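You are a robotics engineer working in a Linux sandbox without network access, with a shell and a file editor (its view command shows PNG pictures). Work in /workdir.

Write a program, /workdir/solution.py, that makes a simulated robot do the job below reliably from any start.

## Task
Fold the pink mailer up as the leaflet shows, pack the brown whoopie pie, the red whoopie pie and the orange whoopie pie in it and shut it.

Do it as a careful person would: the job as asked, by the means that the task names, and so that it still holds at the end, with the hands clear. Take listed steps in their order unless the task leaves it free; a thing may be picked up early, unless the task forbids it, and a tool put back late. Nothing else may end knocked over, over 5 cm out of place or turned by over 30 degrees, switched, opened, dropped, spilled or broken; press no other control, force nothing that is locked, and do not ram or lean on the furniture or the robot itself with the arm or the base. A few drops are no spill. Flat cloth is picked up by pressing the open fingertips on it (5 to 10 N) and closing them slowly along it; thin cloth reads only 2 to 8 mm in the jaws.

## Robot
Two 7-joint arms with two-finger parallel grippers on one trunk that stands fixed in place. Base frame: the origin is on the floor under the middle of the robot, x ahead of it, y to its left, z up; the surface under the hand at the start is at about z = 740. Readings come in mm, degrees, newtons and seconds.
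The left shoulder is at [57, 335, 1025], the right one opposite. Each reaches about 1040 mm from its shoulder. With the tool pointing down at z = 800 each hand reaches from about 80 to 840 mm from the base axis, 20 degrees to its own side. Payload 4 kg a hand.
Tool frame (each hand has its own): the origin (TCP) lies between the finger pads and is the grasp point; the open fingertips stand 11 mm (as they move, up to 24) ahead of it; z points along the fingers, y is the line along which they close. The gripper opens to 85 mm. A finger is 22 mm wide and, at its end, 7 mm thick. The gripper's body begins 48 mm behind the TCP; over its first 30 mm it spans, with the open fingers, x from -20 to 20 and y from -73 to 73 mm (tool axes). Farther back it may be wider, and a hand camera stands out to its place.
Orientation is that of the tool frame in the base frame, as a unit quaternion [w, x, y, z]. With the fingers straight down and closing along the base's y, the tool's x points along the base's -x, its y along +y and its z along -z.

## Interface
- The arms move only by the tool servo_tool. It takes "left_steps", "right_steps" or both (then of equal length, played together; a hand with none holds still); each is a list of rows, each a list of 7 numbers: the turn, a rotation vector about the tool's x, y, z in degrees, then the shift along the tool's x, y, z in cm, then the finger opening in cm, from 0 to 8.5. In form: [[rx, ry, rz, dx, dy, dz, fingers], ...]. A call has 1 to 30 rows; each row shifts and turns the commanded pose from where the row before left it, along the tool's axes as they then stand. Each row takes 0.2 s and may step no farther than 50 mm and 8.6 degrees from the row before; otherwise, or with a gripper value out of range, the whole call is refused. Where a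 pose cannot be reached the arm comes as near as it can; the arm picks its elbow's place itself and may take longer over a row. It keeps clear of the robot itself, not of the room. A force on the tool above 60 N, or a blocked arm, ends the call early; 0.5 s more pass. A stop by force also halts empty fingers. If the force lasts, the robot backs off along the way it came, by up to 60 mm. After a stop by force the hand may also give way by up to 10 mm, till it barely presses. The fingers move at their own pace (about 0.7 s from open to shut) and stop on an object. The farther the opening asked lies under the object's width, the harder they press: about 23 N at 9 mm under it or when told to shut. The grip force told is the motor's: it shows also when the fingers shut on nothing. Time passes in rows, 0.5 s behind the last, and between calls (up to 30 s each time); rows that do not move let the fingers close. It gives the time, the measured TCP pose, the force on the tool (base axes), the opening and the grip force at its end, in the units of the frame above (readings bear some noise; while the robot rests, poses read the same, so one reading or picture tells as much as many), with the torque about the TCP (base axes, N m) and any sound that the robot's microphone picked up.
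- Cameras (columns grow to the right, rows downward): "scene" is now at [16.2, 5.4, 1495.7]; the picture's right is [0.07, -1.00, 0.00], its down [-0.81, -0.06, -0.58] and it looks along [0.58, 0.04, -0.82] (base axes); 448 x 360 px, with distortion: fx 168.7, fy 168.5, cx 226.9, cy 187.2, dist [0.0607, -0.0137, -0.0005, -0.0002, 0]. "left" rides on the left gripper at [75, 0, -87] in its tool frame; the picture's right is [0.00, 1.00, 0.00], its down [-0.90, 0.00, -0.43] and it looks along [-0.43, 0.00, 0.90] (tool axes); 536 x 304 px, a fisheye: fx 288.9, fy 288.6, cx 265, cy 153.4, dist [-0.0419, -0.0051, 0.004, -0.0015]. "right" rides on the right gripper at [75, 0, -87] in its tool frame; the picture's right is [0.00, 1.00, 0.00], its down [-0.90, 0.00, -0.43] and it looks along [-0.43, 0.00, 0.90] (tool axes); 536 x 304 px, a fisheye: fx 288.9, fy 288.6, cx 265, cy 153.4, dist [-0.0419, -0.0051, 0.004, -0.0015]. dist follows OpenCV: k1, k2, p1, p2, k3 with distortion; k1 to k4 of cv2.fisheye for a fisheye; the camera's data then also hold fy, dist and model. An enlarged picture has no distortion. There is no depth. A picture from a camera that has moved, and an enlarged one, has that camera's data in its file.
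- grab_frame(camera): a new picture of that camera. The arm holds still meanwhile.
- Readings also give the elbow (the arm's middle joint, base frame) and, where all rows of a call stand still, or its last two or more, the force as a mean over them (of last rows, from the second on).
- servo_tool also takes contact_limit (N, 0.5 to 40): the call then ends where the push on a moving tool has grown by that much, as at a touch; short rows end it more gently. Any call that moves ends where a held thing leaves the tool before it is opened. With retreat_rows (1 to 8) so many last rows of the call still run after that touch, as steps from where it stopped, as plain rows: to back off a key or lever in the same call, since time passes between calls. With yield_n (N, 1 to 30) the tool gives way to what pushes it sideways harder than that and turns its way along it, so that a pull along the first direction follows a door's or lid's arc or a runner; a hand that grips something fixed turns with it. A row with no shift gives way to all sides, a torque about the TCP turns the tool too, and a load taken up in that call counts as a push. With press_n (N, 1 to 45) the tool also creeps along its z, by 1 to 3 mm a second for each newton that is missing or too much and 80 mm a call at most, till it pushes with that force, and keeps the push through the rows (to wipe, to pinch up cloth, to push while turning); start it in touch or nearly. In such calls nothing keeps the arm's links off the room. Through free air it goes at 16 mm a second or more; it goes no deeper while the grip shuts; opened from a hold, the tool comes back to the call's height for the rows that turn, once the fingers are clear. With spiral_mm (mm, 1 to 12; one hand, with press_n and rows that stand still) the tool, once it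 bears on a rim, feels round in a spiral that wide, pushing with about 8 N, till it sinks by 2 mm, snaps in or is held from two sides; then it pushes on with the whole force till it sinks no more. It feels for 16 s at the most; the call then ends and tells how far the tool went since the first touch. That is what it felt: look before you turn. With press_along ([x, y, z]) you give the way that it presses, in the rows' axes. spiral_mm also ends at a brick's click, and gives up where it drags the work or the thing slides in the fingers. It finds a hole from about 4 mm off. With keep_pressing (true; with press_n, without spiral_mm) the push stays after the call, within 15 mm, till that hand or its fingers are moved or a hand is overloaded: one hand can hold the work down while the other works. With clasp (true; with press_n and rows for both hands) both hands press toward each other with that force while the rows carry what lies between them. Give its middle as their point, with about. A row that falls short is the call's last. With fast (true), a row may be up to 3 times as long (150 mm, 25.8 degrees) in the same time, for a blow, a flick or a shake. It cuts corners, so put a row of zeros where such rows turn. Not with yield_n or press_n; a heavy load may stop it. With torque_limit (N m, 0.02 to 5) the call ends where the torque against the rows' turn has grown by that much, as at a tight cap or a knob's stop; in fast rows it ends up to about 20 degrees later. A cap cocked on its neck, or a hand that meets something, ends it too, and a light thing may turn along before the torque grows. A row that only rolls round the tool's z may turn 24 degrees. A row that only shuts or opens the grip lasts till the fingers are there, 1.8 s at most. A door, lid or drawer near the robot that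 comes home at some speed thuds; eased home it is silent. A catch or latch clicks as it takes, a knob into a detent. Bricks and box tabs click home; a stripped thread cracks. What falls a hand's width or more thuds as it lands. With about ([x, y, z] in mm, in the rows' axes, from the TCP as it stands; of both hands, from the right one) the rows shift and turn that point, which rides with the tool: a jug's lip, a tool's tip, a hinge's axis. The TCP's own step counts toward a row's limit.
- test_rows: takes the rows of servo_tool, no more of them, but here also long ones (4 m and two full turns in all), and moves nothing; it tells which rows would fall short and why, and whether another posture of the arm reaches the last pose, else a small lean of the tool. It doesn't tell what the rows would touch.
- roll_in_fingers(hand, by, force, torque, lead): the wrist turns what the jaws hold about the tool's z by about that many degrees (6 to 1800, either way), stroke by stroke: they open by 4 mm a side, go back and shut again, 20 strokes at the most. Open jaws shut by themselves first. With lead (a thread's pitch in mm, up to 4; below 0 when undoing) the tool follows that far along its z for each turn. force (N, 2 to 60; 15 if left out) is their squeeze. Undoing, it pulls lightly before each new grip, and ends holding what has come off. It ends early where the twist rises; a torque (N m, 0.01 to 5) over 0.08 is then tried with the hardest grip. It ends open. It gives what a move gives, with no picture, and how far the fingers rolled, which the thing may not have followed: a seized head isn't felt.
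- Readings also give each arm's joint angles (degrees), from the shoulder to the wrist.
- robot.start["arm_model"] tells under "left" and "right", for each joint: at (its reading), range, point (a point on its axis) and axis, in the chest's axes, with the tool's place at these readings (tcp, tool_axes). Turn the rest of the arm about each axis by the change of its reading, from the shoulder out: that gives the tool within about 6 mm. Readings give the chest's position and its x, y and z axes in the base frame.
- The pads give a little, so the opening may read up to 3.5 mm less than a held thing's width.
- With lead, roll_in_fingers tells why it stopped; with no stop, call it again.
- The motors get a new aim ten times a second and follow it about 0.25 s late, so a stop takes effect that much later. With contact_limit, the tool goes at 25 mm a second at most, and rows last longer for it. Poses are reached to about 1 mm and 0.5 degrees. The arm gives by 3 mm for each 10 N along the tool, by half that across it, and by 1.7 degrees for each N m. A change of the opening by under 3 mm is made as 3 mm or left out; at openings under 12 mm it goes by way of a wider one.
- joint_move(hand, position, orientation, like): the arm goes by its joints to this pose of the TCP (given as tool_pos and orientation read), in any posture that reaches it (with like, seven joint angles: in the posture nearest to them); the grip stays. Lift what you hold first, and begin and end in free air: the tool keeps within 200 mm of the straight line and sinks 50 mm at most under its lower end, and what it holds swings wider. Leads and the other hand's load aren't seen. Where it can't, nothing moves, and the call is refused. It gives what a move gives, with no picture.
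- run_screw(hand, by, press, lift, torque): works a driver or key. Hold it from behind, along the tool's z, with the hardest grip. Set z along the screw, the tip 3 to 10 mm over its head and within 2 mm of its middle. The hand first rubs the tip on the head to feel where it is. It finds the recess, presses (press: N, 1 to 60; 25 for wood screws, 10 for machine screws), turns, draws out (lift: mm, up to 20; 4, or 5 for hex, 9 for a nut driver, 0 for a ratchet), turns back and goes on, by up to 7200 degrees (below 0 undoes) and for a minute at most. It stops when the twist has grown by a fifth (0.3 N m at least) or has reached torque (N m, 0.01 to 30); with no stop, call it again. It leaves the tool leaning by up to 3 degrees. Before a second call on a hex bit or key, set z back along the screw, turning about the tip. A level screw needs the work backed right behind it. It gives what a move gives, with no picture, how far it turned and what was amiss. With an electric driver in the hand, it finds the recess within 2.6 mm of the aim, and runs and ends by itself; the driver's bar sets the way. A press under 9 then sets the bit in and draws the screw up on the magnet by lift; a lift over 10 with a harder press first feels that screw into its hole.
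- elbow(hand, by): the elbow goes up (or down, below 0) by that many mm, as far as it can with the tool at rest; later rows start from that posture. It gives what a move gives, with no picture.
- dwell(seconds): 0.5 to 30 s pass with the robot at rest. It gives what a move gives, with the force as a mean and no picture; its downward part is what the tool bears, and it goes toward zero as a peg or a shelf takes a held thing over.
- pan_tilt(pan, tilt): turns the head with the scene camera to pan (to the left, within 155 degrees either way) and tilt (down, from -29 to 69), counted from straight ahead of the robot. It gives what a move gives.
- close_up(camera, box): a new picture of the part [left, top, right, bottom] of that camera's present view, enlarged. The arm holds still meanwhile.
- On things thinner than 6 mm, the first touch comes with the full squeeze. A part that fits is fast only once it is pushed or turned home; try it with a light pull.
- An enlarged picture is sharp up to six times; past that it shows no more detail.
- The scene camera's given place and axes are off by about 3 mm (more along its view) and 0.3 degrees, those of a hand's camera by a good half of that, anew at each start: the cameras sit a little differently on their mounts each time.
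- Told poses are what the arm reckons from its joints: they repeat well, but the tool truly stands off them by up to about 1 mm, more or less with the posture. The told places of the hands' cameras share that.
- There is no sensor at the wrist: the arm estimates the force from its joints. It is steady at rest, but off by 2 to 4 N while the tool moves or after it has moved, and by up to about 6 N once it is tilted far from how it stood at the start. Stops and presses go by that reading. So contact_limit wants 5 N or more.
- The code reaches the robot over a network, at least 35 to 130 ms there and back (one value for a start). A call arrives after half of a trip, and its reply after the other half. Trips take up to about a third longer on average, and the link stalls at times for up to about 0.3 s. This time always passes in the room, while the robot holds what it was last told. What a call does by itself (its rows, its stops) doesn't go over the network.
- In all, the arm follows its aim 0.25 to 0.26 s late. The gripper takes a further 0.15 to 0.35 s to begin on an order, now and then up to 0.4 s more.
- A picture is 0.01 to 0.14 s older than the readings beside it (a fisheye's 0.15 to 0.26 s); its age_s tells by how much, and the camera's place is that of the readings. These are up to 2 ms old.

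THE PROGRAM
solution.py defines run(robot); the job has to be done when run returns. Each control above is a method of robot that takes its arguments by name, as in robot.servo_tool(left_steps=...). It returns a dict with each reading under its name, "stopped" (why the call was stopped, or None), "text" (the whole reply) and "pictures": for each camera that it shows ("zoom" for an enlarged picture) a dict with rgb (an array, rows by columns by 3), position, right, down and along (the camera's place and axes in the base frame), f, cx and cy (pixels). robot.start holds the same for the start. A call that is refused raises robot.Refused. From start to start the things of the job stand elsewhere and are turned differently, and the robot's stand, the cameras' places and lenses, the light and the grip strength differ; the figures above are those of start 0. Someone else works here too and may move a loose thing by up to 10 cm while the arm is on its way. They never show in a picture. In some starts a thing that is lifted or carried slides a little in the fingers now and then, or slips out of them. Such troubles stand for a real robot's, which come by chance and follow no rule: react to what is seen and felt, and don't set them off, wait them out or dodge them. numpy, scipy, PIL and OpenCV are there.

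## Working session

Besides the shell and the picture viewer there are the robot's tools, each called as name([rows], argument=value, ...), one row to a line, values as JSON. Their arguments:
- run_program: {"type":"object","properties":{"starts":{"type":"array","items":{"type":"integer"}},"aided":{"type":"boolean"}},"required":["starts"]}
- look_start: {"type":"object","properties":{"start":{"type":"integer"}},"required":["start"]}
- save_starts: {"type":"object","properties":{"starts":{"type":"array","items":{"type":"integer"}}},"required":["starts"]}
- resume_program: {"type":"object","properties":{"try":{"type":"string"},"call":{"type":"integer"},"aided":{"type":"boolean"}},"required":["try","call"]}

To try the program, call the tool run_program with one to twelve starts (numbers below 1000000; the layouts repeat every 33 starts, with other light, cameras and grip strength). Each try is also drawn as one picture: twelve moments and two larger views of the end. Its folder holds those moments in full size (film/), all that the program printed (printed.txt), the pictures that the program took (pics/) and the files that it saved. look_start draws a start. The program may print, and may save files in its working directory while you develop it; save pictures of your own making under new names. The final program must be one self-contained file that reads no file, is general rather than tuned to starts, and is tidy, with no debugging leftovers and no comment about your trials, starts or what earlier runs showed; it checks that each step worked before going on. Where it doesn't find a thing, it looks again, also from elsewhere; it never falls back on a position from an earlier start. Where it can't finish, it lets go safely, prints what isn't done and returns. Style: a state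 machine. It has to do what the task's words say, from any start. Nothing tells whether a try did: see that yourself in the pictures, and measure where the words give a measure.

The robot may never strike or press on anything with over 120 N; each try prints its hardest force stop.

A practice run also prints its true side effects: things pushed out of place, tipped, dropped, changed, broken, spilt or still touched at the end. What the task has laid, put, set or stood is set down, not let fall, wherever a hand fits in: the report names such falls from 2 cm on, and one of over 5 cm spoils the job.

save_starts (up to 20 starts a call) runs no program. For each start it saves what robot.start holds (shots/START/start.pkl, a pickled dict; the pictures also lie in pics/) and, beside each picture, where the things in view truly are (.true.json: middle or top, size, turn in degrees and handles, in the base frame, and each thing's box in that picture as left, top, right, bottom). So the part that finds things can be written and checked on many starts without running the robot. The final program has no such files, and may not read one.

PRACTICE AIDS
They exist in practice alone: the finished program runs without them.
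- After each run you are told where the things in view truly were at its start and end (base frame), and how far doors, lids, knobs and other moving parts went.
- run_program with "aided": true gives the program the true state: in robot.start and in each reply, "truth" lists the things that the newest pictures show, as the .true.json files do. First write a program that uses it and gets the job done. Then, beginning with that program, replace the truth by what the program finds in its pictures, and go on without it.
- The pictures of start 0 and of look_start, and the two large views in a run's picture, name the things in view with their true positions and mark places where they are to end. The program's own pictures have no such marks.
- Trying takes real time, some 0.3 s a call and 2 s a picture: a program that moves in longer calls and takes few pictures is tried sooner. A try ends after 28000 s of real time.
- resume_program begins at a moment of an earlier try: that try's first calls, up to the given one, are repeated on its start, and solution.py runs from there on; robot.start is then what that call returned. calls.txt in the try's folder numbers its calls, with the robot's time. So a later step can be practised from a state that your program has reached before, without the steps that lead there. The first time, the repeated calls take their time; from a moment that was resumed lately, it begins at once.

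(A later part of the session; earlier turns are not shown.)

```bash
cd /workdir && cat src/c_vision.py src/d_table.py src/d_z_pies.py
```

```text
# ---------------------------------------------------------------------------------------------------
# Pictures, and fitting the mailer to them
# ---------------------------------------------------------------------------------------------------

PINK = 0.22  # (red + blue) / 2 over green, less one, of the card once the table is made grey


def table_colour(rgb):
    """The commonest bright, nearly grey colour of a picture."""
    pixels = cv2.blur(rgb.astype(np.float32), (5, 5))[::2, ::2].reshape(-1, 3) + 1
    tint = np.log(pixels[:, (0, 2)] / pixels[:, 1:2])
    usable = (pixels[:, 1] > 0.6 * np.percentile(pixels[:, 1], 95)) & (np.abs(tint).max(1) < 0.25)
    if usable.sum() < 100:
        return vec(180, 180, 180)
    pixels, tint = pixels[usable], tint[usable]
    counts, reds, blues = np.histogram2d(*tint.T, bins=50, range=[(-0.25, 0.25)] * 2)
    i, j = np.unravel_index(cv2.GaussianBlur(counts, (0, 0), 1.2).argmax(), counts.shape)
    return np.median(pixels[np.abs(tint - (reds[i], blues[j])).max(1) < 0.04], axis=0)


class Camera:
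    """What is learnt of a camera: its colour cast and how it sits on its mount."""

    def __init__(self, name):
        self.name = name
        self.grey = None
        self.error = np.zeros(6)  # shift (mm) and turn (degrees) in the camera's own axes
        self.doubt = vec(3, 3, 5, 0.3, 0.3, 0.3) * (1 if name == "scene" else 0.6)


class View:
    """One picture with its camera's place."""

    def __init__(self, picture, camera):
        if camera.grey is None:
            camera.grey = table_colour(picture["rgb"])
        self.camera, self.picture = camera, picture
        self.rgb = (picture["rgb"] / camera.grey).astype(np.float32)
        self.size = vec(*self.rgb.shape[1::-1])
        self.focal = vec(picture["f"], picture.get("fy", picture["f"]))
        self.centre = vec(picture["cx"], picture["cy"]) - 0.5
        self.told_axes = np.column_stack([picture[key] for key in ("right", "down", "along")])
        smooth = cv2.GaussianBlur(self.rgb, (0, 0), 0.7)
        self.magenta = (smooth[..., 0] + smooth[..., 2]) / 2 - smooth[..., 1]
        self.green = smooth[..., 1] + 0.04
        self.pinkness = self.magenta / self.green / PINK

    @property
    def eye(self):
        return self.picture["position"] + self.told_axes @ self.camera.error[:3]

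    @property
    def axes(self):
        return self.told_axes @ rotation(self.camera.error[3:])

    def distort(self, q):
        """Picture coordinates, over the focal length, of directions in the camera's axes."""
        model, k = self.picture.get("model"), self.picture.get("dist")
        if model == "fisheye":
            radius = np.linalg.norm(q[..., :2], axis=-1, keepdims=True) + 1e-9
            angle = np.minimum(np.arctan2(radius, q[..., 2:]), 1.5)
            return q[..., :2] / radius * angle * np.polyval([*k[::-1], 1], angle ** 2)
        flat = q[..., :2] / np.maximum(q[..., 2:], 1e-3)
        if model != "radial":
            return flat
        a, b = flat[..., 0], flat[..., 1]
        square = np.minimum(a * a + b * b, 4)
        gain = np.polyval([k[4], k[1], k[0], 1], square)
        return np.stack([a * gain + 2 * k[2] * a * b + k[3] * (square + 2 * a * a),
                         b * gain + k[2] * (square + 2 * b * b) + 2 * k[3] * a * b], -1)

    def project(self, points):
        return self.distort((points - self.eye) @ self.axes) * self.focal + self.centre

    def rays(self, pixels):
        """Base-frame directions through pixels."""
        wanted = (np.asarray(pixels, float) - self.centre) / self.focal
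        guess = wanted.copy()
        for _ in range(12):
            radius = np.linalg.norm(guess, axis=-1, keepdims=True) + 1e-9
            depth = radius / np.tan(radius) if self.picture.get("model") == "fisheye" else np.ones_like(radius)
            q = np.concatenate([guess, depth], -1)
            guess = guess + 0.9 * (wanted - self.distort(q))
        return unit(q) @ self.axes.T

    def on_level(self, pixels, height):
        rays = self.rays(pixels)
        return self.eye + rays * (height - self.eye[2]) / np.minimum(rays[..., 2:], -1e-3)

    def shows(self, pixels, margin=3):
        return ((pixels > margin) & (pixels < self.size - 1 - margin)).all(-1)

    @staticmethod
    def sample(layer, pixels):
        flat = pixels.reshape(-1, 2).astype(np.float32)
        padded = np.zeros((-(-max(len(flat), 1) // 1024) * 1024, 2), np.float32)
        padded[:len(flat)] = np.clip(flat, -1e4, 1e4)
        values = cv2.remap(layer, padded.reshape(-1, 1024, 2), None, cv2.INTER_LINEAR)
        return values.reshape(-1, *layer.shape[2:])[:len(flat)].reshape(pixels.shape[:-1] + layer.shape[2:])


class Edges:
    """The points of the mailer at which a view should show pink on one side only."""

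    def __init__(self, view, mailer):
        panel, creased = PATTERN.panel, PATTERN.creased
        turns, eye = mailer.frames()[0][panel], view.eye
        middle = mailer.place(panel, PATTERN.point)
        outward, along = (np.einsum("nij,nj->ni", turns, v) for v in (PATTERN.outward, PATTERN.along))
        sight, normal = unit(eye - middle), turns[:, :, 2]
        across = unit(np.cross(along, sight))
        across *= np.sign((across * outward).sum(1))[:, None]
        facing = (normal * sight).sum(1)
        offset = HALF_CARD * np.where(creased[:, None], across, np.sign(facing)[:, None] * normal)
        place = middle + offset
        distance = np.linalg.norm(place - eye, axis=1)
        pixel = view.project(place)
        band = ~creased & ((outward * sight).sum(1) > 0.55)  # the corrugated cut edge is turned to the camera
        clear = np.isinf(mailer.first_hit(eye, place + 2 * across))
        clear &= np.isinf(mailer.first_hit(eye, place + 4 * across))
        valid = view.shows(pixel) & (np.abs(facing) > 0.15) & (band | clear)
        for shift in (-3, 2.5):
            valid &= mailer.first_hit(eye, place + shift * across, panel) > distance - 3
        self.view, self.panel = view, panel[valid]
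        self.point = (PATTERN.point + np.einsum("nij,ni->nj", turns, offset))[valid]
        self.pixel = pixel[valid]
        self.tangent = view.project((place + along)[valid]) - self.pixel
        step = view.project((place + across)[valid]) - self.pixel
        normal = unit(self.tangent[:, ::-1] * (1, -1))
        scale = (normal * step).sum(1)
        self.normal, self.scale = normal * np.sign(scale)[:, None], np.abs(scale)  # scale: pixels per mm

    def measure(self, reach):
        """Look up to reach mm to either side of each point for the end of the pink."""
        view = self.view
        pitch = np.maximum(0.5, self.scale / 3)[:, None]
        half = int(np.ceil(reach * (self.scale[:, None] / pitch).max(initial=1))) + 4
        shifts = np.arange(-half, half + 1) * pitch
        pixels = self.pixel[:, None] + shifts[..., None] * self.normal[:, None]
        lanes = pixels + vec(-2, -1, 0, 1, 2)[:, None, None, None] * self.tangent[:, None]
        magenta, green = (view.sample(layer, lanes).mean(0) for layer in (view.magenta, view.green))
        inside, outside = magenta[:, :-8], np.minimum(magenta[:, 8:], magenta[:, 7:-1])
        fall = magenta[:, 3:-5] - magenta[:, 5:-3]
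        gap = shifts[:, 4:-4] / self.scale[:, None]
        good = (inside > 0.45 * PINK * green[:, :-8]) & (outside < 0.5 * inside) & (fall > 0.2 * inside)
        good &= (np.abs(gap) < reach) & view.shows(pixels[:, :-8], 0) & view.shows(pixels[:, 8:], 0)
        good &= (fall >= np.roll(fall, 1, 1)) & (fall > np.roll(fall, -1, 1))
        best = np.where(good, np.abs(gap), np.inf).argmin(1)
        rows = np.arange(len(best))
        before, peak, after = (fall[rows, np.clip(best + k, 0, fall.shape[1] - 1)] for k in (-1, 0, 1))
        fine = np.clip(0.5 * (before - after) / np.minimum(before - 2 * peak + after, -1e-6), -1, 1)
        self.found = good[rows, best]
        self.seen = self.pixel + (shifts[rows, best + 4] + fine * pitch[:, 0])[:, None] * self.normal
        return self

    def misses(self, mailer):
        """How far outside the model's edges the seen edges lie, in mm."""
        pixel = self.view.project(mailer.place(self.panel, self.point))
        return (((self.seen - pixel) * self.normal).sum(1) / self.scale)[self.found]

    def noise(self):
        return np.hypot(0.45, 0.3 / self.scale[self.found])


def fit(views, mailer, doubts, reaches=(9, 5, 3, 2), cameras=()):
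    """Adjust the mailer's figures named in doubts, and the cameras' mounts, till its edges match the views.

    Returns the mailer and how uncertain each figure remains.
    """
    names = list(doubts)
    prior = np.concatenate([[doubts[name] for name in names], *(camera.doubt for camera in cameras)])
    state = np.concatenate([np.zeros(len(names)), *(camera.error for camera in cameras)])

    def apply(values):
        for k, camera in enumerate(cameras):
            camera.error = values[len(names) + 6 * k:][:6].copy()
        return mailer.changed(dict(zip(names, values)))

    def misses(values):
        model = apply(values)
        return np.concatenate([e.misses(model) for e in edges])

    for reach in reaches:
        model = apply(state)
        edges = [Edges(view, model).measure(reach) for view in views]
        noise = np.concatenate([e.noise() for e in edges])
        miss = misses(state)
        slopes = np.column_stack([(miss - misses(state + 0.05 * step)) / 0.05 for step in np.eye(len(state))])
        step = np.zeros(len(state))
        for width in np.geomspace(reach, 0.25 * reach, 6):
            weight = 0.25 / noise ** 2 / (1 + ((miss - slopes @ step) / np.maximum(width, 1.5 * noise)) ** 2) ** 2
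            information = slopes.T @ (slopes * weight[:, None]) + np.diag(prior ** -2.0)
            step = np.linalg.solve(information, slopes.T @ (weight * miss) - state / prior ** 2)
        state = state + step
    return apply(state), dict(zip(names, np.sqrt(np.diag(np.linalg.inv(information)))))


def agreement(views, mailer, reach=1.8):
    """How many edge points are seen where the model has them, and how many are in view."""
    edges = [Edges(view, mailer).measure(reach) for view in views]
    return sum(int(e.found.sum()) for e in edges), sum(len(e.found) for e in edges)


def likeliest_fold(views, mailer, crease):
    """The mailer itself, or one with this crease at another angle that the views bear out clearly better."""
    def merit(model):
        found, shown = agreement(views, model, 3)
        return 2 * found - shown

    angles = range(-42 if crease.endswith(("ear", "lid")) else 0, 97, 4)
    best = max((mailer.folded(crease, angle) for angle in angles), key=merit)
    return best if merit(best) > merit(mailer) + 20 else mailer


def search(view, mailer, span, turn):
    """The place, within span mm and turn degrees of the mailer's, where its shape best covers the pink."""
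    pink = cv2.GaussianBlur(np.clip(2 * view.pinkness - 1, -1, 1).astype(np.float32), (0, 0), 1.0)
    pink[view.green < 0.2] *= 0.3
    pink = np.pad(pink[1:-1, 1:-1], 1)
    best = mailer
    for pitch, notch in ((12, 6), (4, 2)):
        frames = best.frames()[0][PATTERN.panel]
        border = best.place(PATTERN.panel, PATTERN.point)
        outward = np.einsum("nij,nj->ni", frames, PATTERN.outward)
        inner, outer = border - 1.2 * pitch * outward, border + 1.2 * pitch * outward
        free = np.isinf(best.first_hit(view.eye, outer))
        inner, outer = (best.local(points[free][::2]) for points in (inner, outer))
        steps = np.arange(-(span // pitch), span // pitch + 1) * pitch
        shifts = np.stack(np.meshgrid(steps, steps, 0), -1).reshape(-1, 1, 3)
        top, centre = -np.inf, best
        for yaw in centre.yaw + np.arange(-(turn // notch), turn // notch + 1) * notch:
            turned = centre.moved(centre.x, centre.y, yaw)
            inside, outside = (view.sample(pink, view.project(turned.world(points) + shifts))
                               for points in (inner, outer))
            scores = (np.minimum(inside, -outside) + 0.5 * (inside - outside)).mean(1)
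            if scores.max() > top:
                top, best = scores.max(), turned.moved(*(turned.origin + shifts[scores.argmax(), 0])[:2], yaw)
        span, turn = 12, 6
    return best


# ---------------------------------------------------------------------------------------------------
# The table, and where the mailer can go on it
# ---------------------------------------------------------------------------------------------------

BENCH_X, BENCH_Y = 505, -170  # where both hands reach all round the box
BALANCE = vec(0, 52, 0)  # the flat blank's centre of mass


def table_edge(view, height, inward, offsets, stations):
    """The line along which the bright table top ends, as its inward normal and its offset, or None."""
    best = (0.04, None)
    for angle in np.arange(-8, 8.1, 0.5):
        normal = turn_z(angle) @ inward
        line = offsets[:, None, None] * normal + stations[:, None] * np.cross(EZ, normal) + height * EZ
        pixels = np.array([view.project(line + depth * normal) for depth in (-3, 4, 20)])
        outside, rim, top = np.log(view.sample(view.green, pixels) + 1e-3)
        drop = np.minimum(np.minimum(rim, top) - outside, 0.5) - np.minimum(2 * np.abs(rim - top), 0.5)
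        bare = (top > -0.6) & (view.sample(view.pinkness, pixels[1:]).max(0) < 0.4) & view.shows(pixels[0])
        scores = np.where(bare, np.maximum(drop, 0), 0).mean(1)
        if scores.max() > best[0]:
            best = (scores.max(), (normal, offsets[scores.argmax()]))
    return best[1]


class Table:
    """The table seen from above: its near edges and how far each spot lies from what stands on it."""

    CORNER = vec(200, -600)
    CELLS = (220, 260)
    CELL = 4.0

    def __init__(self, view, mailer):
        self.front = table_edge(view, mailer.z, EX, np.arange(260, 620, 1.5), np.arange(-400, 150, 10))
        if self.front is None:
            raise Trouble("the table's front edge is not to be seen")
        self.right = table_edge(view, mailer.z, EY, np.arange(-580, -200, 2), -self.front[1] - np.arange(20, 440, 8))
        cells = np.stack(np.meshgrid(*map(np.arange, self.CELLS)), -1)
        spots = np.dstack([self.CORNER + self.CELL * cells, np.full(cells.shape[:2], mailer.z)])
        pixels = view.project(spots)
        colour = np.log(cv2.GaussianBlur(view.sample(view.rgb, pixels), (0, 0), 0.8) + 0.05)
        contrast = cv2.morphologyEx(colour, cv2.MORPH_GRADIENT, np.ones((3, 3))).max(-1)
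        card = np.isfinite(mailer.first_hit(view.eye, spots.reshape(-1, 3))).reshape(contrast.shape)
        ignored = (cv2.dilate(card.astype(np.uint8), np.ones((7, 7))) > 0) | (self.margin(spots) < 20)
        taken = ((contrast > 0.14) & view.shows(pixels) & ~ignored).astype(np.uint8)
        _, labels, stats, _ = cv2.connectedComponentsWithStats(taken)
        taken &= stats[labels, cv2.CC_STAT_AREA] > 60
        taken = cv2.morphologyEx(taken, cv2.MORPH_CLOSE, cv2.getStructuringElement(cv2.MORPH_ELLIPSE, (15, 15)))
        outside, inside = (cv2.distanceTransform(mask, cv2.DIST_L2, 5) for mask in (1 - taken, taken))
        self.distances = (np.minimum(outside, 100) - inside + 1) * self.CELL

    def margin(self, points):
        """How far points lie inside the table's edges."""
        return np.min([points @ normal - offset for normal, offset in filter(None, (self.front, self.right))], 0)

    def room(self, points):
        """How far points lie from the nearest thing on the table; below zero within it."""
        cells = (points[..., :2] - self.CORNER) / self.CELL
        return View.sample(self.distances, np.clip(cells, 0, vec(*self.CELLS) - 1))

    def crowding(self, mailer, xs, ys):
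        """How deep things reach into a rectangle of the mailer's frame."""
        spots = np.stack(np.meshgrid(np.linspace(*xs, 24), np.linspace(*ys, 24), 0), -1).reshape(-1, 3)
        return max(0.0, -float(self.room(mailer.world(spots)).min()))

    def square_place(self, mailer, inset, y):
        """The mailer with its front to the table's edge and its middle inset mm from it."""
        normal, offset = self.front
        x = (offset + inset - y * normal[1]) / normal[0]
        return mailer.moved(x, y, np.degrees(np.arctan2(normal[1], normal[0])) - 90)

    def bench_inset(self):
        """How far from the edge the box stands once its front wall is up."""
        return max(85, BENCH_X - self.front[1])

    def folding_place(self, mailer):
        """Where the blank lies with its front wall over the edge and the hands have most room round it."""
        def cost(y):
            first, later = (self.square_place(mailer, inset, y) for inset in (52, self.bench_inset()))
            return (self.crowding(first, (-160, 160), (0, 280)) + self.crowding(first, (-245, 245), (-100, 120))
                    + self.crowding(later, (-225, 225), (-140, 140)) + self.crowding(later, (-160, 160), (0, 200))
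                    + self.crowding(later, (-268, 268), (-65, 65))
                    + max(0, -self.margin(first.world((130, 0, 0)))) + 0.1 * abs(y - BENCH_Y))

        return self.square_place(mailer, 52, min(np.arange(-330, -100, 5), key=cost))

    def route(self, start, goal):
        """Places of the flat blank that slide it to a spot with room, turn it there and slide it to the goal."""
        first, last = (vec(*mailer.world(BALANCE)[:2], mailer.yaw) for mailer in (start, goal))
        rim = (PATTERN.point[~PATTERN.creased][::4] - BALANCE)[:, :2] @ (1, 1j)
        spots = np.stack(np.meshgrid(np.arange(-40, 241, 20), np.arange(-200, 201, 20)), -1).reshape(-1, 2)
        spots = np.vstack([first[:2], last[:2] + spots])
        turn = wrap(goal.yaw - start.yaw)
        corners = np.array([(first, (*spot, first[2]), (*spot, first[2] + angle), (*last[:2], first[2] + angle))
                            for spot in spots for angle in (turn, turn - 360 * np.sign(turn))])
        lengths = np.linalg.norm(np.diff(corners, axis=1) * (1, 1, 3), axis=2)
        places = np.linspace(corners[:, :-1], corners[:, 1:], 24, axis=2)
        points = (places[..., :2] @ (1, 1j))[..., None] + np.exp(1j * np.radians(places[..., 2:])) * rim
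        squeeze = np.maximum(0, 25 - self.room(np.stack([points.real, points.imag], -1))).max(-1)
        margin = self.margin(places * (1, 1, 0))
        risk = squeeze ** 2 + np.maximum(0, 85 - margin) ** 2 + np.maximum(0, 180 - margin)
        best = ((40 + risk).mean(2) * lengths).sum(1).argmin()
        legs = zip(corners[best], corners[best, 1:], lengths[best])
        way = np.vstack([first] + [np.linspace(a, b, int(length / 6) + 2)[1:] for a, b, length in legs if length])
        return [start.moved(*(vec(x, y, 0) - turn_z(yaw) @ BALANCE)[:2], yaw) for x, y, yaw in way]


# ---------------------------------------------------------------------------------------------------
# The pies: each has a round, pale sticker with a dark ring on its top
# ---------------------------------------------------------------------------------------------------

PIE_RADIUS = 26.5
BOARD_HEIGHT = 10.0
STICKER_HEIGHT = 35.5
STICKER_RADIUS = 14.5
RING_RADIUS = 11.5
PIE_TINTS = {"brown": (0.22, -0.07, -0.32), "red": (0.55, 0.0, -0.34), "orange": (0.38, -0.35, -0.2)}


def find_stickers(view, centre, span, cell=1.0):
    """The pale discs on the level of centre and within span mm of it, each with how well it stands out."""
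    steps = np.arange(-span - 24, span + 24, cell)
    spots = np.stack(np.meshgrid(steps, steps, 0), -1)[:, :, 0] + centre
    pixels = view.project(spots)
    colour = np.log(view.sample(view.rgb, pixels) + 0.04)
    paleness = 1.5 * colour[..., 2] - 0.5 * colour[..., 0]
    offsets = np.arange(-int(22 / cell), int(22 / cell) + 1) * cell
    plane = offsets + 1j * offsets[:, None]
    disc, dome = abs(plane) < STICKER_RADIUS, (abs(plane) > STICKER_RADIUS + 1) & (abs(plane) < 21)
    sector = np.floor(np.angle(plane) / np.pi * 3) % 6

    def mean(mask):
        return cv2.filter2D(paleness, -1, (mask / mask.sum()).astype(np.float32))

    rim = disc & (abs(plane) > 7)
    contrast = np.min([mean(rim & (sector == k)) - mean(dome & (sector == k)) for k in range(6)], 0)
    score = np.where(view.shows(pixels) & (mean(disc) > -1), contrast + mean(disc) - mean(dome), 0)
    peaks = (score == cv2.dilate(score, np.ones(disc.shape))) & (contrast > 0.18) & (score > 0.55)
    return list(zip(spots[peaks], score[peaks]))


def pie_tint(view, sticker):
    """The colour of the dome round a sticker, on the side toward the camera: its hue and brightness."""
    near = unit((view.eye - sticker) * (1, 1, 0))
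    dome = [sticker + radius * turn_z(angle) @ near - drop * EZ
            for angle in range(-100, 101, 10) for radius, drop in ((20, 2.5), (23, 4.5))]
    red, green, blue = np.log(view.sample(view.rgb, view.project(np.array(dome))) + 0.02).T
    return np.median([red - green, blue - green, 0.3 * green], 1)


def find_pies(view, centre, span, cell=1.0):
    """The stickers on the level of centre and within span mm of it, by the name of the pie's colour."""
    best = dict.fromkeys(PIE_TINTS, (0.0, None))
    for spot, strength in find_stickers(view, centre, span, cell):
        tint = pie_tint(view, spot)
        misfit, name = min((np.linalg.norm(tint - usual), name) for name, usual in PIE_TINTS.items())
        merit = strength * (1 - (misfit / 0.3) ** 2) - 0.4
        if merit > best[name][0]:
            best[name] = (merit, spot)
    return {name: spot for name, (_, spot) in best.items() if spot is not None}


def measure_sticker(view, guess, span):
    """The middle of the sticker near the guess in a close view, or None. Its ring's size tells how far it is."""
    spokes = np.exp(2j * np.pi * np.arange(40) / 40)
    radii = np.arange(8.25, 15.3, 0.25)
    brightness = np.log(view.green)
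    for reach, pitch in ((span, 1.0), (1, 0.2)):
        steps = np.arange(-reach, reach + pitch / 2, pitch)
        shifts = (steps + 1j * steps[:, None]).ravel()
        circles = shifts[:, None, None] + radii[:, None] * spokes
        profile = view.sample(brightness, view.project(guess + np.stack([circles.real, circles.imag, 0 * circles.real], -1)))
        darkness = (np.minimum(profile[:, :-10], profile[:, 10:]) - profile[:, 5:-5]).mean(-1)
        i, j = np.unravel_index(darkness[:, 1:-1].argmax(), darkness[:, 1:-1].shape)
        guess = guess + (shifts[i].real, shifts[i].imag, 0)
    before, peak, after = darkness[i, j:j + 3]
    if peak < 0.1:
        return None
    radius = radii[j + 6] + 0.25 * np.clip(0.5 * (before - after) / min(before - 2 * peak + after, -1e-6), -1, 1)
    return view.eye + (guess - view.eye) * RING_RADIUS / radius
```

```bash
cd /workdir && cat dev/harness.py dev/resume.py dev/build.sh dev/sim.py dev/gap.py dev/ed.py dev/lg.sh
```

```text
# ---- dev harness ----
import builtins, traceback, pickle, json
np.set_printoptions(precision=1,suppress=True,linewidth=200)
_log=open('log.txt','w'); _j=open('joints.txt','w'); _c=open('calls.pkl','wb')
def log(*a):
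    _log.write(' '.join(str(x) for x in a)+'\n'); _log.flush()
def print(*a): log('PRINT',*a); builtins.print(*a)
TN={'front wall':'front','back wall':'back','lid':'lid','tuck flap':'flap'}
for _h in HANDS: TN.update({_h+' outer wall':_h+' outer',_h+' wall top':_h+' top',_h+' inner wall':_h+' inner',_h+' front ear':_h+' front ear',_h+' back ear':_h+' back ear',_h+' lid wing':_h+' wing'})
def short(n): return ''.join(w[0] for w in n.split()).capitalize() if ' ' in n else n
class Spy:
    def __init__(s,robot):
        s.r=robot; s.start=robot.start; s.Refused=robot.Refused; s.n=0; s.T={}; s.seen=[]; s.t=0; s.take(robot.start)
    def take(s,r):
        s.t=r.get('t',s.t)
        if r.get('pictures'):
            s.seen=[]
            for t in r.get('truth') or []:
                k=t['name'].replace('pink mailer','').strip() or 'box'; k=TN.get(k,k); s.T[k]=t; s.seen.append(k)
        return r
    def __getattr__(s,name):
        def call(**k):
            r=s.take(getattr(s.r,name)(**k)); s.n+=1
            if 'left_joint angles' in r: _j.write('%d %s %s\n'%(s.n,name,' '.join('%.0f'%v for h in HANDS for v in r[h+'_joint angles']))); _j.flush()
            if 'left_joint angles' in r: pickle.dump((s.n,name,k,{h:(r[h+'_joint angles'],r[h+'_tool_pos'],r[h+'_orientation'],r[h+'_contact_force'],r[h+'_width']) for h in HANDS},r['stopped'],r['text'][:300]),_c); _c.flush()
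            extra=[l for l in r.get('text','').split('\n') if l.startswith(('heard','stopped')) or 'reach' in l]
            if extra and not ('contact_limit' in k and r['stopped']): log('   call',s.n,name,extra)
            return r
        return call
    def truth(s):
        if 'box' not in s.T: return None
        t=s.T['box']; ys=[]
        for k in ('front','back','left outer','right outer'):
            if k in s.seen:
                a=s.T[k]['axis']; ys.append((np.degrees(np.arctan2(a[1],a[0]))-t['yaw']+45)%90-45)
        return Mailer(*t['centre'][:2],t['yaw']+(np.clip(np.mean(ys),-.5,.5) if ys else 0),740,{k:s.T[k]['now'] if k in s.T else 0 for k in PATTERN.names[1:]})
def save_state(r,J,name):
    o=J.eyes.overview
    d=dict(name=name,n=r.n,mailer=J.mailer and vars(J.mailer),cams={k:(c.grey,c.error) for k,c in J.eyes.cameras.items()},over=o and {k:v for k,v in o.picture.items() if k!='rgb'},
        table=J.table and {**vars(J.table),'distances':J.table.distances.astype(np.float16)},aim=J.arms.aim,shoulder=J.arms.shoulder,extra={k:v for k,v in vars(J).items() if k not in('arms','eyes','mailer','table') and not callable(v)})
    pickle.dump(d,open('state_%03d_%s.pkl'%(r.n,name.replace(' ','_').replace("'",'')),'wb'))
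def load_state(r,blob):
    import base64,zlib
    d=pickle.loads(zlib.decompress(base64.b64decode(blob))); r.n=d['n']
    if 'left_tool_pos' not in r.start: r.start=r.dwell(seconds=0.5)
    r.start={**r.start,'arm_model':{h:{'point':np.zeros((2,3))} for h in HANDS},'pictures':{h:{'rgb':np.zeros((20,20,3),np.uint8)} for h in HANDS}}
    J=Job(r); J.arms.shoulder=d['shoulder']; J.arms.aim=d['aim']; J.mailer=Mailer(**d['mailer']); vars(J).update(d['extra'])
    for k,(g,e) in d['cams'].items(): J.eyes.cameras[k].grey=g; J.eyes.cameras[k].error=e
    J.eyes.overview=View({**d['over'],'rgb':np.zeros((360,448,3),np.uint8)},Camera('scene'))
    J.table=Table.__new__(Table); vars(J.table).update(d['table']); J.table.distances=J.table.distances.astype(np.float32)
    return J,d['name']
def traced(r,J):
    views=[]; seen=set()
    for nm in ('from_hand','from_head'):
        def mk(f):
            def g(*a): v=f(*a); views.append(v); seen.update(r.seen); return v
            return g
        setattr(J.eyes,nm,mk(getattr(J.eyes,nm)))
    def mk(name):
        f=getattr(J,name)
        def g(*a,**k):
            before=J.mailer and J.mailer.changed({}); views.clear(); seen.clear(); out=None
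            try: out=f(*a,**k)
            finally:
                if name in ('look','calibrate'):
                    t=r.truth(); m=J.mailer
                    if t: fs=' '.join('%s %.0f/%s'%(short(k),v,'%.0f'%t.folds[k] if k in seen else '?') for k,v in m.folds.items() if k in a or (k in seen and abs(v-t.folds[k])>4))
                    else: fs=' '.join('%s %.0f'%(short(k),v) for k,v in m.folds.items() if k in a)
                    log('  ',r.n,'t%.0f'%r.t,name,'%.0f %.0f %.1f'%(m.x,m.y,m.yaw),'mv %.0f'%(out or 0),'err %.1f %.1f %.1f'%(m.x-t.x,m.y-t.y,wrap(m.yaw-t.yaw)) if t else '',fs)
                    pickle.dump(dict(views=[(v.camera.name,v.picture,v.camera.grey,v.camera.error) for v in views],before=vars(before),after=vars(m),truth=t and vars(t),seen=set(seen),args=a),open('look_%03d.pkl'%r.n,'wb'))
                elif name in('home_in_on_pie','spot_pie') and out is not None and a[0]+' whoopie pie' in r.T: log('  ',r.n,name,a[0],out,'err',out-r.T[a[0]+' whoopie pie']['centre']-vec(0,0,19.5))
                elif name=='packed_pies': log('  ',r.n,name,out,'truth',[J.mailer.local(t['centre'])[:2] for k,t in r.T.items() if k.endswith('whoopie pie') and abs(J.mailer.local(t['centre'])[0])<120])
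                else: log('  ',r.n,'t%.0f'%r.t,name,[x if isinstance(x,str) else round(float(x)) for x in a if isinstance(x,(str,int,float))],'' if out is None else np.round(out,1),'grip %.1f'%J.arms.reading['left_grip_force'] if name=='grip_height' else '')
            return out
        setattr(J,name,g)
    for n in TRACE:
        if hasattr(J,n): mk(n)
TRACE=['look','calibrate','slide_blank','home_in_on_pie','packed_pies','push_left','withdraw']
BLOB=None; LAST=None
_run,_enter,_Job=run,enter,Job
class Finished(BaseException): pass
def run(robot):
    global Job,enter
    r=Spy(robot)
    J,first=load_state(r,BLOB) if BLOB else (Job(r),None)
    traced(r,J); Job=lambda robot:J; pending=[first]
    def enter(job,state,disturbed):
        name=[k for k,v in STATES.items() if v is state][0]
        if pending[0] and name!=pending[0]: return
        pending[0]=None
        log(r.n,'t%.0f'%r.t,'==',name); save_state(r,J,name); HOOK(name,J,r)
        _enter(job,state,disturbed)
        if LAST and LAST in name: raise Finished()
    try: _run(r)
    except Finished: pass
    except Exception: log(traceback.format_exc()[-900:]); builtins.print('CRASH')
def HOOK(name,J,r): pass
# resume.py TRYDIRPREFIX STATE [LAST] [extra.py] -> builds solution.py for resume; prints try and call
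import sys,glob,base64,zlib,subprocess
d=glob.glob('/workdir/runs/'+sys.argv[1]+'*')[0]; f=sorted(glob.glob(d+'/state_*'+sys.argv[2]+'*.pkl'))[0]
open('/tmp/blob.py','w').write('BLOB=%r\nLAST=%r\n'%(base64.b64encode(zlib.compress(open(f,'rb').read())).decode(),sys.argv[3] if len(sys.argv)>3 else None))
subprocess.run(['/workdir/dev/build.sh','/tmp/blob.py',*sys.argv[4:]]); print(d.split('/')[-1],f.split('/')[-1])
#!/bin/bash
# build.sh        -> final solution.py ; build.sh exp.py -> final code + harness + experiment
cd /workdir
if [ -z "$1" ]; then cat src/[a-z]_*.py > solution.py; else cat src/[a-z]_*.py dev/harness.py "$@" > solution.py; fi
python3 -m py_compile solution.py && wc -l solution.py
# sim.py x0,y0,x1,y1 ... : run the states on a kinematic fake robot with min-norm IK; prints small joint margins
from vis import *
import ik
def step(a,q,p,R,n=3):
    for i in range(n):
        p0,R0,P,A=a.fk(q); e=np.r_[(p-p0)/500,cv2.Rodrigues(R@R0.T)[0][:,0]]; J=np.vstack([np.cross(A,p0-P).T/500,A.T]); free=np.ones(7,bool)
        for _ in range(3):
            Jf=J*free; d=np.degrees(Jf.T@np.linalg.solve(Jf@Jf.T+1e-4*np.eye(6),e)); bad=((q+d<a.rng[:,0])|(q+d>a.rng[:,1]))&free
            if not bad.any(): break
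            free&=~bad
        q=np.clip(q+d*min(1,25/(np.abs(d).max()+1e-9)),*a.rng.T)
    p0,R0,P,A=a.fk(q); return q,(np.linalg.norm(p-p0),np.degrees(np.linalg.norm(cv2.Rodrigues(R@R0.T)[0]))),P
def swivel(P):
    u=unit(P[5]-P[1]); e=P[3]-P[1]; up=unit(EZ-u*u[2]); return np.degrees(np.arctan2(np.cross(up,e)@u,up@e))
def elbow(a,q,by):
    p,R,P,A=a.fk(q); z0=P[3][2]
    for i in range(100):
        p0,R0,P,A=a.fk(q); J=np.vstack([np.cross(A,p0-P).T/500,A.T]); n=np.linalg.svd(J)[2][-1]; g=np.cross(A[:3],P[3]-P[:3])[:,2]@n[:3]
        q2,e,P2=step(a,np.clip(q+3*n*np.sign(g*by),*a.rng.T),p,R,2)
        if (P2[3][2]-P[3][2])*np.sign(by)<0.05 or e[0]>1 or abs(P2[3][2]-z0)>abs(by): break
        q=q2
    return q
class Fake:
    class Refused(Exception): pass
    def __init__(s):
        s.start=ik.S; s.r=dict(s.start); s.log=[]; s.tag=''; s.t=0; s.calls=0; s.A={h:ik.Arm(h) for h in HANDS}; s.q={h:np.array(s.r[h+'_joint angles']) for h in HANDS}
        s.p={h:np.array(s.r[h+'_tool_pos']) for h in HANDS}; s.R={h:Rotation.from_quat(np.roll(s.r[h+'_orientation'],-1)).as_matrix() for h in HANDS}; s.w={h:85 for h in HANDS}
    def reply(s,stopped=None):
        r=dict(s.r,text='heard: click',stopped=stopped,left_grip_force=2); s.calls+=1
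        for h in HANDS: r[h+'_tool_pos']=s.p[h].copy(); r[h+'_orientation']=np.roll(Rotation.from_matrix(s.R[h]).as_quat(),1); r[h+'_width']=max(s.w[h],2); r[h+'_joint angles']=s.q[h]
        return r
    def servo_tool(s,**k):
        hs=[h for h in HANDS if h+'_steps' in k]; n=len(k[hs[0]+'_steps']); assert n<=30; touch=k.get('contact_limit',99)<6.5
        if touch: n=max(1,n-2)
        for i in range(n):
            for h in hs:
                row=np.array(k[h+'_steps'][i]); assert np.linalg.norm(row[:3])<8.6 and np.linalg.norm(row[3:6])<5 and 0<=row[6]<=8.5,row
                s.p[h]=s.p[h]+s.R[h]@row[3:6]*10; s.R[h]=s.R[h]@rotation(row[:3]); s.w[h]=row[6]*10
                s.q[h],e,P=step(s.A[h],s.q[h],s.p[h],s.R[h]); s.log.append((s.tag,h,s.q[h],e,P,s.p[h],s.R[h],s.w[h],s.calls))
            s.t+=.2
        s.t+=.6
        return s.reply('touch' if touch else None)
    def dwell(s,seconds): s.t+=seconds; return s.reply()
    def elbow(s,hand,by): s.q[hand]=elbow(s.A[hand],s.q[hand],by); s.t+=1.5; return s.reply()
    def joint_move(s,hand,position,orientation,like):
        s.p[hand]=vec(*position); s.R[hand]=Rotation.from_quat(np.roll(orientation,-1)).as_matrix(); s.t+=3
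        s.q[hand]=step(s.A[hand],vec(*like),s.p[hand],s.R[hand],40)[0]; return s.reply()
class FT:
    def __init__(s,x0,x1,y1,y0): s.front=(EX,x0-52); s.x1=x1; s.d=y1-y0
    square_place=Table.square_place
    def bench_inset(s): return s.x1-s.front[1]
    def crowding(s,m,xs,ys): return -215-xs[0]>s.d
def play(a,pies=((660,220),(620,145),(580,70))):
    x0,y0,x1,y1=a; f=Fake(); J=Job(f); J.mailer=Mailer(x0,y0,-90,740); J.table=FT(x0,x1,y1,y0); J.look=lambda *c:0
    P=dict(zip(PIE_PLACES,pies)); J.stickers={k:vec(*v,785) for k,v in P.items()}
    def home(c,st):
        for h in(120,50,7): J.arms.travel({LEFT:[J.at_least(LEFT,60),J.at_pie(st,h,70)][h<100:]})
        return st
    J.home_in_on_pie=home; J.packed_pies=lambda:[vec(-28,19),vec(28,19),vec(0,-7)]
    for h in HANDS: J.arms.change_posture(h,parking_pose(h))
    J.eyes.on_mailer=lambda m:None; J.eyes.from_hand=lambda h:None; Job.calibrate.__globals__['fit']=lambda v,m,*a,**k:(m,None)
    for name,st in list(STATES.items())[2:]: f.tag=name; enter(J,st,False)
    return f
def report(a,verbose=False):
    f=play(a); out=[str(a)+' time %.0f calls %d'%(f.t,f.calls)]
    for t in dict.fromkeys(l[0] for l in f.log):
        s=''
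        for h in HANDS:
            L=[l for l in f.log if l[0]==t and l[1]==h]
            if not L: continue
            Q=np.array([l[2] for l in L]); E=np.max([l[3] for l in L],0); rng=f.A[h].rng; m=np.minimum(Q-rng[:,0],rng[:,1]-Q).min(0); sw=[swivel(l[4]) for l in L]; j6=Q[:,5].min(); eb=min(l[4][3][2] for l in L)
            if verbose or E[0]>1.5 or E[1]>1 or m[[0,1,2,4,5,6]].min()<6 or j6<12 or eb<950:
                s+=' | %s sw %.0f..%.0f%s%s%s %s'%(h[0],min(sw),max(sw),' ERR %.0f/%.0f'%tuple(E) if E[0]>1.5 or E[1]>1 else '',' j6min %.0f'%j6 if j6<20 else '',' elb %.0f'%eb if eb<1000 else '',' '.join('j%d:%.0f'%(k+1,m[k]) for k in(0,1,2,4,5,6) if m[k]<(15 if verbose else 6)))
        if s: out.append('  %-28s%s'%(t[:28],s))
    return '\n'.join(out)
if __name__=='__main__':
    from multiprocessing import Pool
    v='-v' in sys.argv; cases=[(tuple(float(x) for x in c.split(',')),v) for c in sys.argv[1:] if c!='-v']
    for o in Pool(2).starmap(report,cases): print(o)
import numpy as np
def links(P,p,R):
    return np.vstack([np.linspace(P[1],P[3],8)[2:],np.linspace(P[3],P[5],8)[1:],np.linspace(P[5],p-150*R[:,2],4)[1:]])
def armgap(a,b): return np.linalg.norm(a[:,None]-b[None],axis=-1).min()
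def bodygap(a): return np.hypot(a[:,0],a[:,1]).min()
if __name__=='__main__':
    import sys; sys.path.insert(0,'/workdir/dev')
    import calls,ik
    A={h:ik.Arm(h) for h in('left','right')}
    for run in sys.argv[1:]:
        out=[]
        for n,name,k,R,st,tx in calls.load(run):
            L={}
            for h in A: p,Rm,P,_=A[h].fk(np.array(R[h][0])); L[h]=links(P,p,Rm)
            out.append((n,round(armgap(L['left'],L['right'])),round(bodygap(L['left'])),round(bodygap(L['right']))))
        print(run,'arm',[o[:2] for o in sorted(out,key=lambda o:o[1])[:6]],'body',[(o[0],o[2]) for o in sorted(out,key=lambda o:o[2])[:5]])
def sub(f,a,b):
    f='/workdir/'+f; s=open(f).read(); assert s.count(a)==1,(f,a[:80],s.count(a)); open(f,'w').write(s.replace(a,b))
def between(f,a,b,new):
    f='/workdir/'+f; s=open(f).read(); i=s.index(a); j=s.index(b,i) if b else len(s); open(f,'w').write(s[:i]+new+s[j:])
#!/bin/bash
# lg.sh RUN FROMPATTERN [N] : log lines from a pattern on, shortened
f=$(ls -d /workdir/runs/$1*|head -1)/log.txt
awk -v p="$2" 'index($0,p){on=1} on' $f | head -${3:-40} | cut -c1-${4:-170}
```

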